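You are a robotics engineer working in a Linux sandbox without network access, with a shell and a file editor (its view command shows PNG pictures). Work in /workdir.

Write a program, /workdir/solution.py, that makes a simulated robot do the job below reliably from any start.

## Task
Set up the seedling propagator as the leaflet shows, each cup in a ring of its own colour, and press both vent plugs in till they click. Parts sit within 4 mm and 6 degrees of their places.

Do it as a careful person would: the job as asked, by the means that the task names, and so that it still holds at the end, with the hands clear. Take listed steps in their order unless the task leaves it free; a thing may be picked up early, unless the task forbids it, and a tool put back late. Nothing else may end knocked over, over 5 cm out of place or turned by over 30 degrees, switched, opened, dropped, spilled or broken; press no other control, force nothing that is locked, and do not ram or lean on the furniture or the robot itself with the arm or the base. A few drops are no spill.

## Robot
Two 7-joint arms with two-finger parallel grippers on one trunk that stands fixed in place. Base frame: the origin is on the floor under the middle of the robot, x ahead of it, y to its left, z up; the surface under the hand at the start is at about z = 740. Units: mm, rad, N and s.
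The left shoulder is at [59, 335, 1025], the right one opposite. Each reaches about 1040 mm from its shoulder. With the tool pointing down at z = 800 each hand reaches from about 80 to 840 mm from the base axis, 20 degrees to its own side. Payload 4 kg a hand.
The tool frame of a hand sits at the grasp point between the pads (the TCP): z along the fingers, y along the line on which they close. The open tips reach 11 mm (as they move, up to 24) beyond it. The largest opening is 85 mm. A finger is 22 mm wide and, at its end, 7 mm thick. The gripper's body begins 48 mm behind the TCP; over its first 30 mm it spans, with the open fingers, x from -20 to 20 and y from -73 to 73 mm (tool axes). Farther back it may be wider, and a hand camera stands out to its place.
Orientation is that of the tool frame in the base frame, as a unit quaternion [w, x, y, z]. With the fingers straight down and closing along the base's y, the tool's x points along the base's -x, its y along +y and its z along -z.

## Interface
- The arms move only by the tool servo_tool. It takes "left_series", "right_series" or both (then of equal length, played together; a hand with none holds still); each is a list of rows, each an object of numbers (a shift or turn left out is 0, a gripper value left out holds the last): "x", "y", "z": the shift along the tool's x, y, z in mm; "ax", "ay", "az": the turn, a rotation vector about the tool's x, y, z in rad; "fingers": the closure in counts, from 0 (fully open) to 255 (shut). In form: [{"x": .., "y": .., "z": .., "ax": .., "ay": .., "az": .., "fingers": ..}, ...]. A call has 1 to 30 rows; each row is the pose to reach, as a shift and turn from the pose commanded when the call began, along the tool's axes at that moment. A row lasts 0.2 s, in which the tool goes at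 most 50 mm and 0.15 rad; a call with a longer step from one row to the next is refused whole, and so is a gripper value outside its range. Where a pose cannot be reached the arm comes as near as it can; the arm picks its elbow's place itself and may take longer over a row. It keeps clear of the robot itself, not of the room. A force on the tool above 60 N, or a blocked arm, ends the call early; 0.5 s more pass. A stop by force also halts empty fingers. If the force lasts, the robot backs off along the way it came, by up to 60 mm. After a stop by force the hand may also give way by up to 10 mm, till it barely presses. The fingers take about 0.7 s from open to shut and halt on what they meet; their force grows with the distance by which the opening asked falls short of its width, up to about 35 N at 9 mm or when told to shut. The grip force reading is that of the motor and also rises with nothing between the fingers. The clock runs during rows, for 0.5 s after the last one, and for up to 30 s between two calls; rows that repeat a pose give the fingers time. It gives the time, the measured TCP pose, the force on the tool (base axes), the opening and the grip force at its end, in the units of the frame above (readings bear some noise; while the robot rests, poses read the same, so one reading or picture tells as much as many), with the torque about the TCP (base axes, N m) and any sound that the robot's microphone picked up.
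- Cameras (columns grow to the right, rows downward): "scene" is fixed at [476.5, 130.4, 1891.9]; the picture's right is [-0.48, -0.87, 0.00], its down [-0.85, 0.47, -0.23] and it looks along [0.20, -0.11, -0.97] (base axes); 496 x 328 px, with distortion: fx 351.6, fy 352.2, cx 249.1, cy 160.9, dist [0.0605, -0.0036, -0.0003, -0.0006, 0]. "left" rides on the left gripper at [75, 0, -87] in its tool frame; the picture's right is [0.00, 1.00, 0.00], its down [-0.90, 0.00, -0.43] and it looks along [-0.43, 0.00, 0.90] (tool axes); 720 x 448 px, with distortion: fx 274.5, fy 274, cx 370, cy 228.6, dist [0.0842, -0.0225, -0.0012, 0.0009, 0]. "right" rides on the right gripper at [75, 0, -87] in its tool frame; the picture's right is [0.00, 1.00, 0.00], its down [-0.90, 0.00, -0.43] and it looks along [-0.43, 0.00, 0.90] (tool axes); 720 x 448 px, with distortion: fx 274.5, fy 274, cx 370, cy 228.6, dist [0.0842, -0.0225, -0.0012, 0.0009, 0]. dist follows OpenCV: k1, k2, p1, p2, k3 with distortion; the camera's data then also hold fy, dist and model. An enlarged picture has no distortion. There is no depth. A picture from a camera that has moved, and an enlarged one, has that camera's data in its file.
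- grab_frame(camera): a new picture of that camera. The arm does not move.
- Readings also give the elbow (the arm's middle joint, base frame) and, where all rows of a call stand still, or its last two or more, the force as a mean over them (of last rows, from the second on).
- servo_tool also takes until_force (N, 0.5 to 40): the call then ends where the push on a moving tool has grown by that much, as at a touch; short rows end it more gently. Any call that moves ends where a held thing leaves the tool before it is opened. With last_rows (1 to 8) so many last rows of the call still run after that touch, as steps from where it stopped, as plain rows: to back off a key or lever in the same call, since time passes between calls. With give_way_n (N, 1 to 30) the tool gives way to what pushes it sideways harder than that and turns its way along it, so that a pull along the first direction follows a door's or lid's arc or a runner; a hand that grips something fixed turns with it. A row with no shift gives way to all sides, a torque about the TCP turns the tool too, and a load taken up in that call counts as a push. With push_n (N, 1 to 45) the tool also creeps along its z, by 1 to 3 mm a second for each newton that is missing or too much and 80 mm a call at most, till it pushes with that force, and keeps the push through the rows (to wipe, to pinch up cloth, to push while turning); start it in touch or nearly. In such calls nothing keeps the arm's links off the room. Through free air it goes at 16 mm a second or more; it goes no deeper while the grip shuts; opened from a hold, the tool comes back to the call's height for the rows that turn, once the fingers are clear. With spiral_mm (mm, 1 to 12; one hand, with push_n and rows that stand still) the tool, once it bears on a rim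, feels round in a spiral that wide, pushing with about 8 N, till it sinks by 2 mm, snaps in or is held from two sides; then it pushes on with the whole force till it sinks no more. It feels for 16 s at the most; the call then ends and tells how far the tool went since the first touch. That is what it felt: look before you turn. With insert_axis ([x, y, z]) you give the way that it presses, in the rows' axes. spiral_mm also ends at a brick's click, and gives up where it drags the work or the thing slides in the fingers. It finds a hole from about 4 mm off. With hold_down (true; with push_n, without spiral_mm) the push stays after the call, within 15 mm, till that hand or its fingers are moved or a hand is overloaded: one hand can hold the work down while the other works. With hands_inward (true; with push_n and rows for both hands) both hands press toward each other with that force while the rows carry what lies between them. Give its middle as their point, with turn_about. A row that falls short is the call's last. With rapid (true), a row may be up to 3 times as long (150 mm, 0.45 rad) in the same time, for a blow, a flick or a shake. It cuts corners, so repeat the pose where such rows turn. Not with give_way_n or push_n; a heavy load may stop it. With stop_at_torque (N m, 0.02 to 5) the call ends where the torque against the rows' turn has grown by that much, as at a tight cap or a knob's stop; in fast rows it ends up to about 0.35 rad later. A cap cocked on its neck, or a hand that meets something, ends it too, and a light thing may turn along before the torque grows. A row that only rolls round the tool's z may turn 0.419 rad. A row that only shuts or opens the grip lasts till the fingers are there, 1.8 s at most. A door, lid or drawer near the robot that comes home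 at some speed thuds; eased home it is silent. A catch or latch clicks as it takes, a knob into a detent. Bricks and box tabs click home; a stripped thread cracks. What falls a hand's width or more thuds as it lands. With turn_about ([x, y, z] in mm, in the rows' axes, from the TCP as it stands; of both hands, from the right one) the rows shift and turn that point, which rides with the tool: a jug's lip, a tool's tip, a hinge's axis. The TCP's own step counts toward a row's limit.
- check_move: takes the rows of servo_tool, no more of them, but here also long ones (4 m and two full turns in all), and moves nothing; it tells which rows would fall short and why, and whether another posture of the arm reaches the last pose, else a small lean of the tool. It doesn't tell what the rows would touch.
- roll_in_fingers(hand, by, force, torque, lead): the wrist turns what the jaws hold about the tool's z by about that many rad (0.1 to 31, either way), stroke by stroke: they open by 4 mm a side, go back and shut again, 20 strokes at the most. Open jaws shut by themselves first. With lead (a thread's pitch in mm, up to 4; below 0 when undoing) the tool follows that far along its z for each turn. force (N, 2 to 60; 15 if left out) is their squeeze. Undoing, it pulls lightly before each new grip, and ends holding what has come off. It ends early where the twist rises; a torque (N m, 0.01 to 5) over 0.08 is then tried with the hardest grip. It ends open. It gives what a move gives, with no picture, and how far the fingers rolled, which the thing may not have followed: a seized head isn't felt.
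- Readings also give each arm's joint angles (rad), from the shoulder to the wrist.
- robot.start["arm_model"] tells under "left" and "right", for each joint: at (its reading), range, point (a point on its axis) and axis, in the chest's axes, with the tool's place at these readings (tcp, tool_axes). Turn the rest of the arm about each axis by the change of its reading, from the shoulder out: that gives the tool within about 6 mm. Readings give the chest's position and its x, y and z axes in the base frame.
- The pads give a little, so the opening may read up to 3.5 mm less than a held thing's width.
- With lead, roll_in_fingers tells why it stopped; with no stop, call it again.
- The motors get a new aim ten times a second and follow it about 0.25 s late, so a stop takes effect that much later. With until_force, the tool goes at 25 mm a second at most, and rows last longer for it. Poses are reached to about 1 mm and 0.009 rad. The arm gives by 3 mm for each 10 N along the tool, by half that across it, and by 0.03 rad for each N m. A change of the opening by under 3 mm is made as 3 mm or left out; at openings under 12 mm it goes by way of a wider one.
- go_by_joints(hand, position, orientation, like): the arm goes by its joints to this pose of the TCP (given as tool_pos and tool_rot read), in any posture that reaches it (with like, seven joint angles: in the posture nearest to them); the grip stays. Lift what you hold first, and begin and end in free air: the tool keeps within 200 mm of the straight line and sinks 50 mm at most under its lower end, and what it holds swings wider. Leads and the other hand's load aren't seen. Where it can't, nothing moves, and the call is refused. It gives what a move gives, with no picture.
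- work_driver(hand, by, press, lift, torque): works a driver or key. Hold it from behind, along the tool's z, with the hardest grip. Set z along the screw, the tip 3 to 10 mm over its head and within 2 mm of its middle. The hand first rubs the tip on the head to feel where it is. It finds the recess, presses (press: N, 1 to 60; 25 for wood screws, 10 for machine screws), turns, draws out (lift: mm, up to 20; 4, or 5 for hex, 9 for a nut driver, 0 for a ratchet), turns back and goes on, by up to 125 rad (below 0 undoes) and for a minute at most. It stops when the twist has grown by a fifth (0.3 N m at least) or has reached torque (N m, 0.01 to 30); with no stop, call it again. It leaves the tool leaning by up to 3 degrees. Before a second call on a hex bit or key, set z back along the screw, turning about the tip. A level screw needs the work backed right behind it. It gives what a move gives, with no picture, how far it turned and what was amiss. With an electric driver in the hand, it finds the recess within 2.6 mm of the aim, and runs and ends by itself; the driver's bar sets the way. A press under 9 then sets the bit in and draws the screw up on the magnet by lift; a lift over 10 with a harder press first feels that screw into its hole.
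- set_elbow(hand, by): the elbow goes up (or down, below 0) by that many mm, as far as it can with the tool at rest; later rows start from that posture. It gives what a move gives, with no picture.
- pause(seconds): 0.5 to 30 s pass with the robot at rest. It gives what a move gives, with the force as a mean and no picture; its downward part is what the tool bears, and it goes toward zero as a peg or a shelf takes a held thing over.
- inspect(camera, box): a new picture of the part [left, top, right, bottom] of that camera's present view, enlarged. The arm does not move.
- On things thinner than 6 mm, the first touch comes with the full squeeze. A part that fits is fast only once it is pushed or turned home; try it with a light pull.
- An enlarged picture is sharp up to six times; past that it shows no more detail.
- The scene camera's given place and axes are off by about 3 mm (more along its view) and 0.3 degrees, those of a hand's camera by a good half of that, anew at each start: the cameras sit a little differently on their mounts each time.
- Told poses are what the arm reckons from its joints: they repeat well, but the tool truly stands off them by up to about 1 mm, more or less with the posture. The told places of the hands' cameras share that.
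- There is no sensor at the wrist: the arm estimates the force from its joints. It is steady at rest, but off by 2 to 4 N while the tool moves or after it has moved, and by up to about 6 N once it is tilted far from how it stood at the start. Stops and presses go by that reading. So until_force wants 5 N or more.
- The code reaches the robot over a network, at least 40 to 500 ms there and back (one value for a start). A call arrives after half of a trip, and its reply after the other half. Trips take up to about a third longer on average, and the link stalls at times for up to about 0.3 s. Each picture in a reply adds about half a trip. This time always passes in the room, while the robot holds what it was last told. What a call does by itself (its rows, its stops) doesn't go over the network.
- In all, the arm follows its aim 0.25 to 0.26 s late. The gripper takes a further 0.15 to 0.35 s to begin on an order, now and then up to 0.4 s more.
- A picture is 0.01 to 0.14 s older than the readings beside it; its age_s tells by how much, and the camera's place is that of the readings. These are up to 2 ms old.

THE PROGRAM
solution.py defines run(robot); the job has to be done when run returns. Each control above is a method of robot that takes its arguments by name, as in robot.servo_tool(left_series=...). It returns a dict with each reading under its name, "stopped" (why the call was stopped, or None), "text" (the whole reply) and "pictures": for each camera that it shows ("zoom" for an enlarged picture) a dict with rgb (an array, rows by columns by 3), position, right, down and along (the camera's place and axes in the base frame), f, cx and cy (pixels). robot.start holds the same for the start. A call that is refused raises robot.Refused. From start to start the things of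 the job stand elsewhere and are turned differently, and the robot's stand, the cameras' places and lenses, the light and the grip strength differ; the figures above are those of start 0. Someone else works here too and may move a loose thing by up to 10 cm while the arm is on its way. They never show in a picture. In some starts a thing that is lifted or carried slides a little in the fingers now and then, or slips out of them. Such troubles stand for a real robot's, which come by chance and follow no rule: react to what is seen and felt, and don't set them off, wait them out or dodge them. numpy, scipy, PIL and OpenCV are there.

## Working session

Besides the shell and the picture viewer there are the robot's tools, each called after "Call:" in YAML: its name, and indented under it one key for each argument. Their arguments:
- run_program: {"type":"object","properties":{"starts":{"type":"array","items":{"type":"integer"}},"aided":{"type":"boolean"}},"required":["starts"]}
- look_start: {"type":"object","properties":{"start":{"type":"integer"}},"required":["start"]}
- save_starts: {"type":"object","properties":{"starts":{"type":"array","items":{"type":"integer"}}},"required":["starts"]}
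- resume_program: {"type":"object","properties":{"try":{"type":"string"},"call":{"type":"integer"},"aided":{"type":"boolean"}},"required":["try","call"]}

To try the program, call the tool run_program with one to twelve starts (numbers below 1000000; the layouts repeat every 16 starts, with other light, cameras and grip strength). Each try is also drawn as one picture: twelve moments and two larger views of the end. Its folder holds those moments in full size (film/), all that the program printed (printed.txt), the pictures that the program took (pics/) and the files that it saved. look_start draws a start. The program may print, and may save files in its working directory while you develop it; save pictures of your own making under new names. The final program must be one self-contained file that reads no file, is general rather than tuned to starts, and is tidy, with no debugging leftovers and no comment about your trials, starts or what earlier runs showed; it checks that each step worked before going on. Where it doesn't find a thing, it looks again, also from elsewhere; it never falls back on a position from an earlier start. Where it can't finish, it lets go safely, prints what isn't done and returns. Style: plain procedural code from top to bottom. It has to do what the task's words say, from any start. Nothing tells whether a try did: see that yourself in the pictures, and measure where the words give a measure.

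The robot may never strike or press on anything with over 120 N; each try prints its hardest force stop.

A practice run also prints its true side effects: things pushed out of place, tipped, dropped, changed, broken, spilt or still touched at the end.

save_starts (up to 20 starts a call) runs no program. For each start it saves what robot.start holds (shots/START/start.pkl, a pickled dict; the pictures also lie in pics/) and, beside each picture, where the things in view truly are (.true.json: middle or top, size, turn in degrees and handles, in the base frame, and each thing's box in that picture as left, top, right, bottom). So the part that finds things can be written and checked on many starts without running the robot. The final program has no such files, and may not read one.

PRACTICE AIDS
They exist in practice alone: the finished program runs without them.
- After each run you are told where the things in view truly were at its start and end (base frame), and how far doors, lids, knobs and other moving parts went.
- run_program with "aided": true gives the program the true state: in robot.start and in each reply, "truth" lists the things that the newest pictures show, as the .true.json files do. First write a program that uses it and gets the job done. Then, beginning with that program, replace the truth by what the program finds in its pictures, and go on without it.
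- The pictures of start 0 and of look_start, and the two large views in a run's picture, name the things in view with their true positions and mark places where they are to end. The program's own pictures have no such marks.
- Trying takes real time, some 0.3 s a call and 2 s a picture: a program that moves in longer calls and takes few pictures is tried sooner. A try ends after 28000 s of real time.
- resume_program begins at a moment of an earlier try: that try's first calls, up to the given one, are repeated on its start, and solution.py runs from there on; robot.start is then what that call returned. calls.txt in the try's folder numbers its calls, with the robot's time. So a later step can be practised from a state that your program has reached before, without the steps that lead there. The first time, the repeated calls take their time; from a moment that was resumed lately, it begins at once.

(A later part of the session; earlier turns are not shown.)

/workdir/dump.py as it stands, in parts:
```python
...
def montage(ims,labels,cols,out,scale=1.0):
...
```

```bash
cd /workdir; python3 - <<'EOF'
import glob,cv2,json,numpy as np
from dump import montage
ims=[];lab=[]
for s in range(1046,1056):
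    f=sorted(glob.glob('runs/059_start%d/pics/*.png'%s))[-1]
    im=cv2.imread(f)[...,::-1]; ims.append(np.ascontiguousarray(im[0:400,100:620])); lab.append('%d %s'%(s,f.split('/')[-1]))
montage(ims,lab,4,'pics/end059.png',0.75)
# for each run: the last picture that shows the open deck from above with all cups (before the dome goes on)
ims=[];lab=[]
for s in range(1046,1056):
    fs=sorted(glob.glob('runs/059_start%d/pics/*.png'%s)); best=None
    for f in fs[len(fs)//2:]:
        if 'scene' in f: continue
        im=cv2.imread(f); g=im[20:300,180:540].astype(float); b,gr,r=g[...,0],g[...,1],g[...,2]
        green=((gr>r*1.25)&(gr>b*1.05)).mean()
        if green>0.06: best=f
    im=cv2.imread(best)[...,::-1]; ims.append(np.ascontiguousarray(im[0:400,100:620])); lab.append('%d %s'%(s,best.split('/')[-1]))
montage(ims,lab,4,'pics/cups059.png',0.75)
EOF
grep -n -B6 -A8 "go_by_joints" runs/059_start1051/calls.txt | cut -c1-80 | head -60; grep -c go_by_joints runs/05[679]_start*/calls.txt | grep -v ":0" | tr '\n' ' '; grep -l "no way there" runs/*/printed.txt
```

```text
33-33 90.7 s servo_tool
34-34 92.3 s servo_tool
35-35 93.9 s servo_tool
36-36 94.0 s grab_frame
37-37 97.8 s servo_tool
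38-38 99.8 s servo_tool
39:39 106.5 s go_by_joints
40-40 108.7 s servo_tool
41-41 109.9 s servo_tool
42-42 114.0 s servo_tool
43-43 114.1 s grab_frame
44-44 118.6 s servo_tool
45-45 120.7 s servo_tool
46-46 120.8 s grab_frame
47-47 122.3 s servo_tool
runs/056_start421/calls.txt:1 runs/056_start422/calls.txt:2 runs/056_start423/calls.txt:3 runs/057_start1036/calls.txt:1 runs/057_start1037/calls.txt:4 runs/057_start1038/calls.txt:2 runs/057_start1040/calls.txt:1 runs/057_start1041/calls.txt:1 runs/057_start1045/calls.txt:1 runs/059_start1046/calls.txt:2 runs/059_start1048/calls.txt:2 runs/059_start1049/calls.txt:1 runs/059_start1050/calls.txt:1 runs/059_start1051/calls.txt:1 runs/059_start1052/calls.txt:1 runs/059_start1053/calls.txt:1 runs/059_start1054/calls.txt:1 runs/059_start1055/calls.txt:1 runs/059_start1051/printed.txt
```

View /workdir/pics/end059.png

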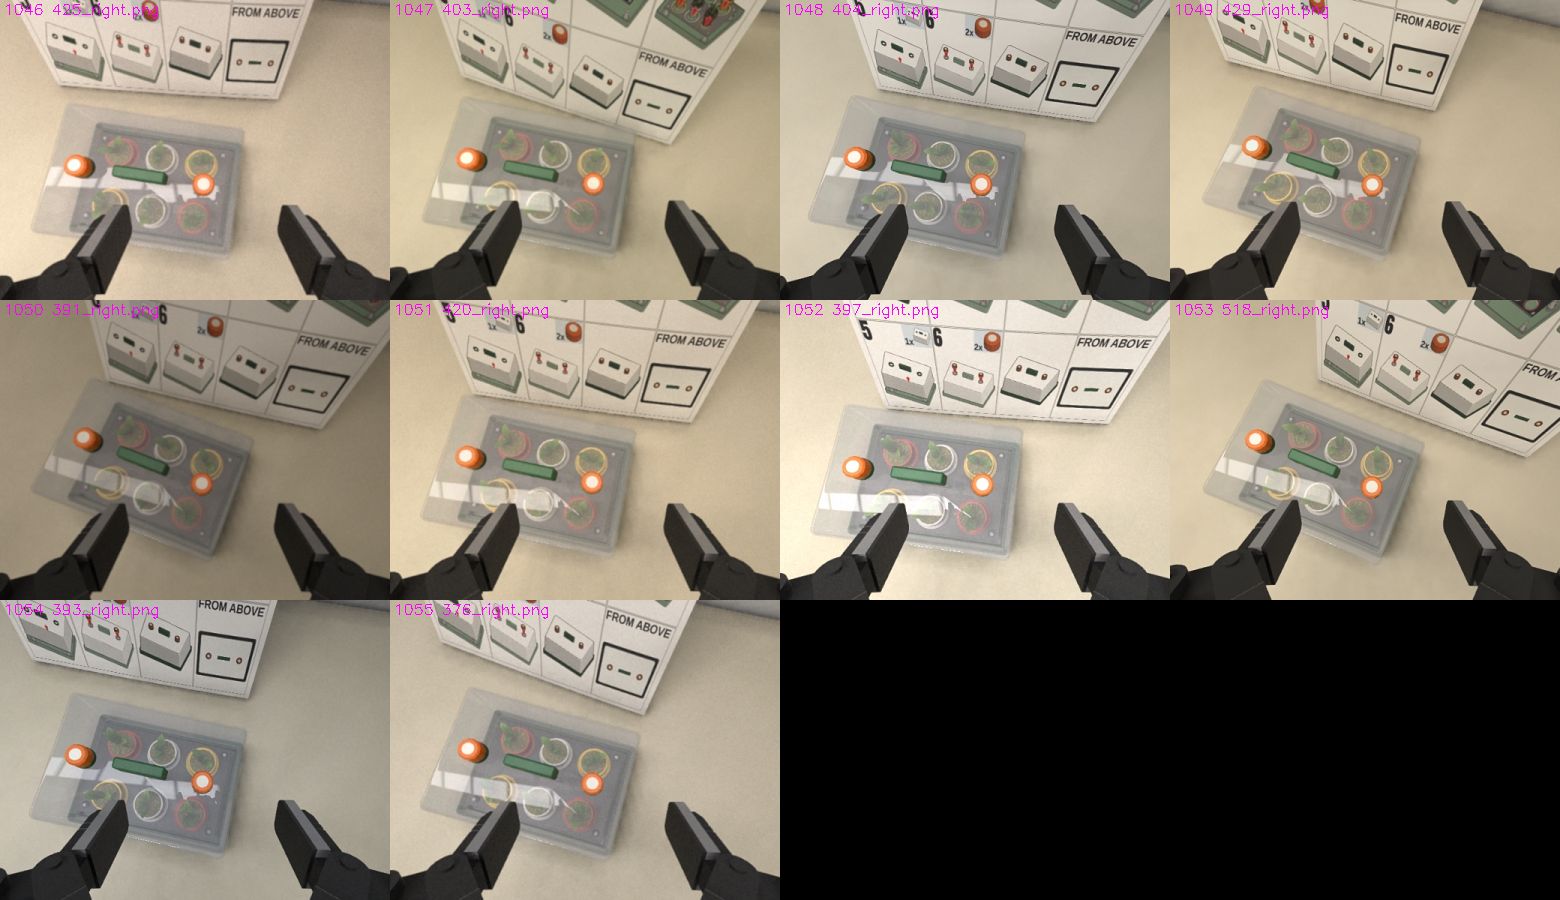

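View /workdir/pics/cups059.png

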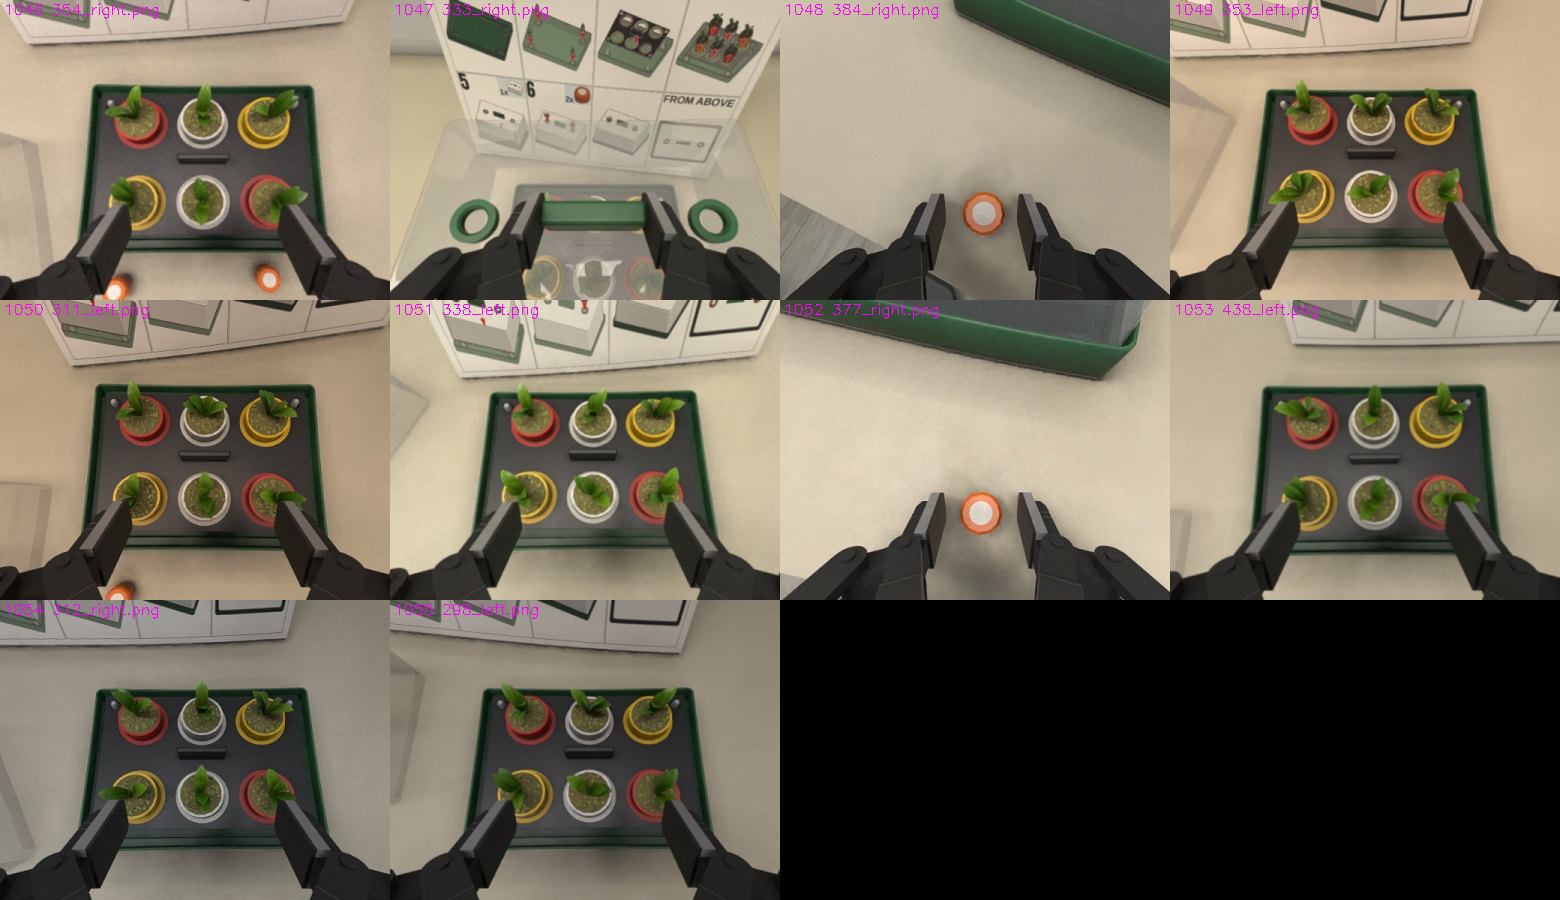

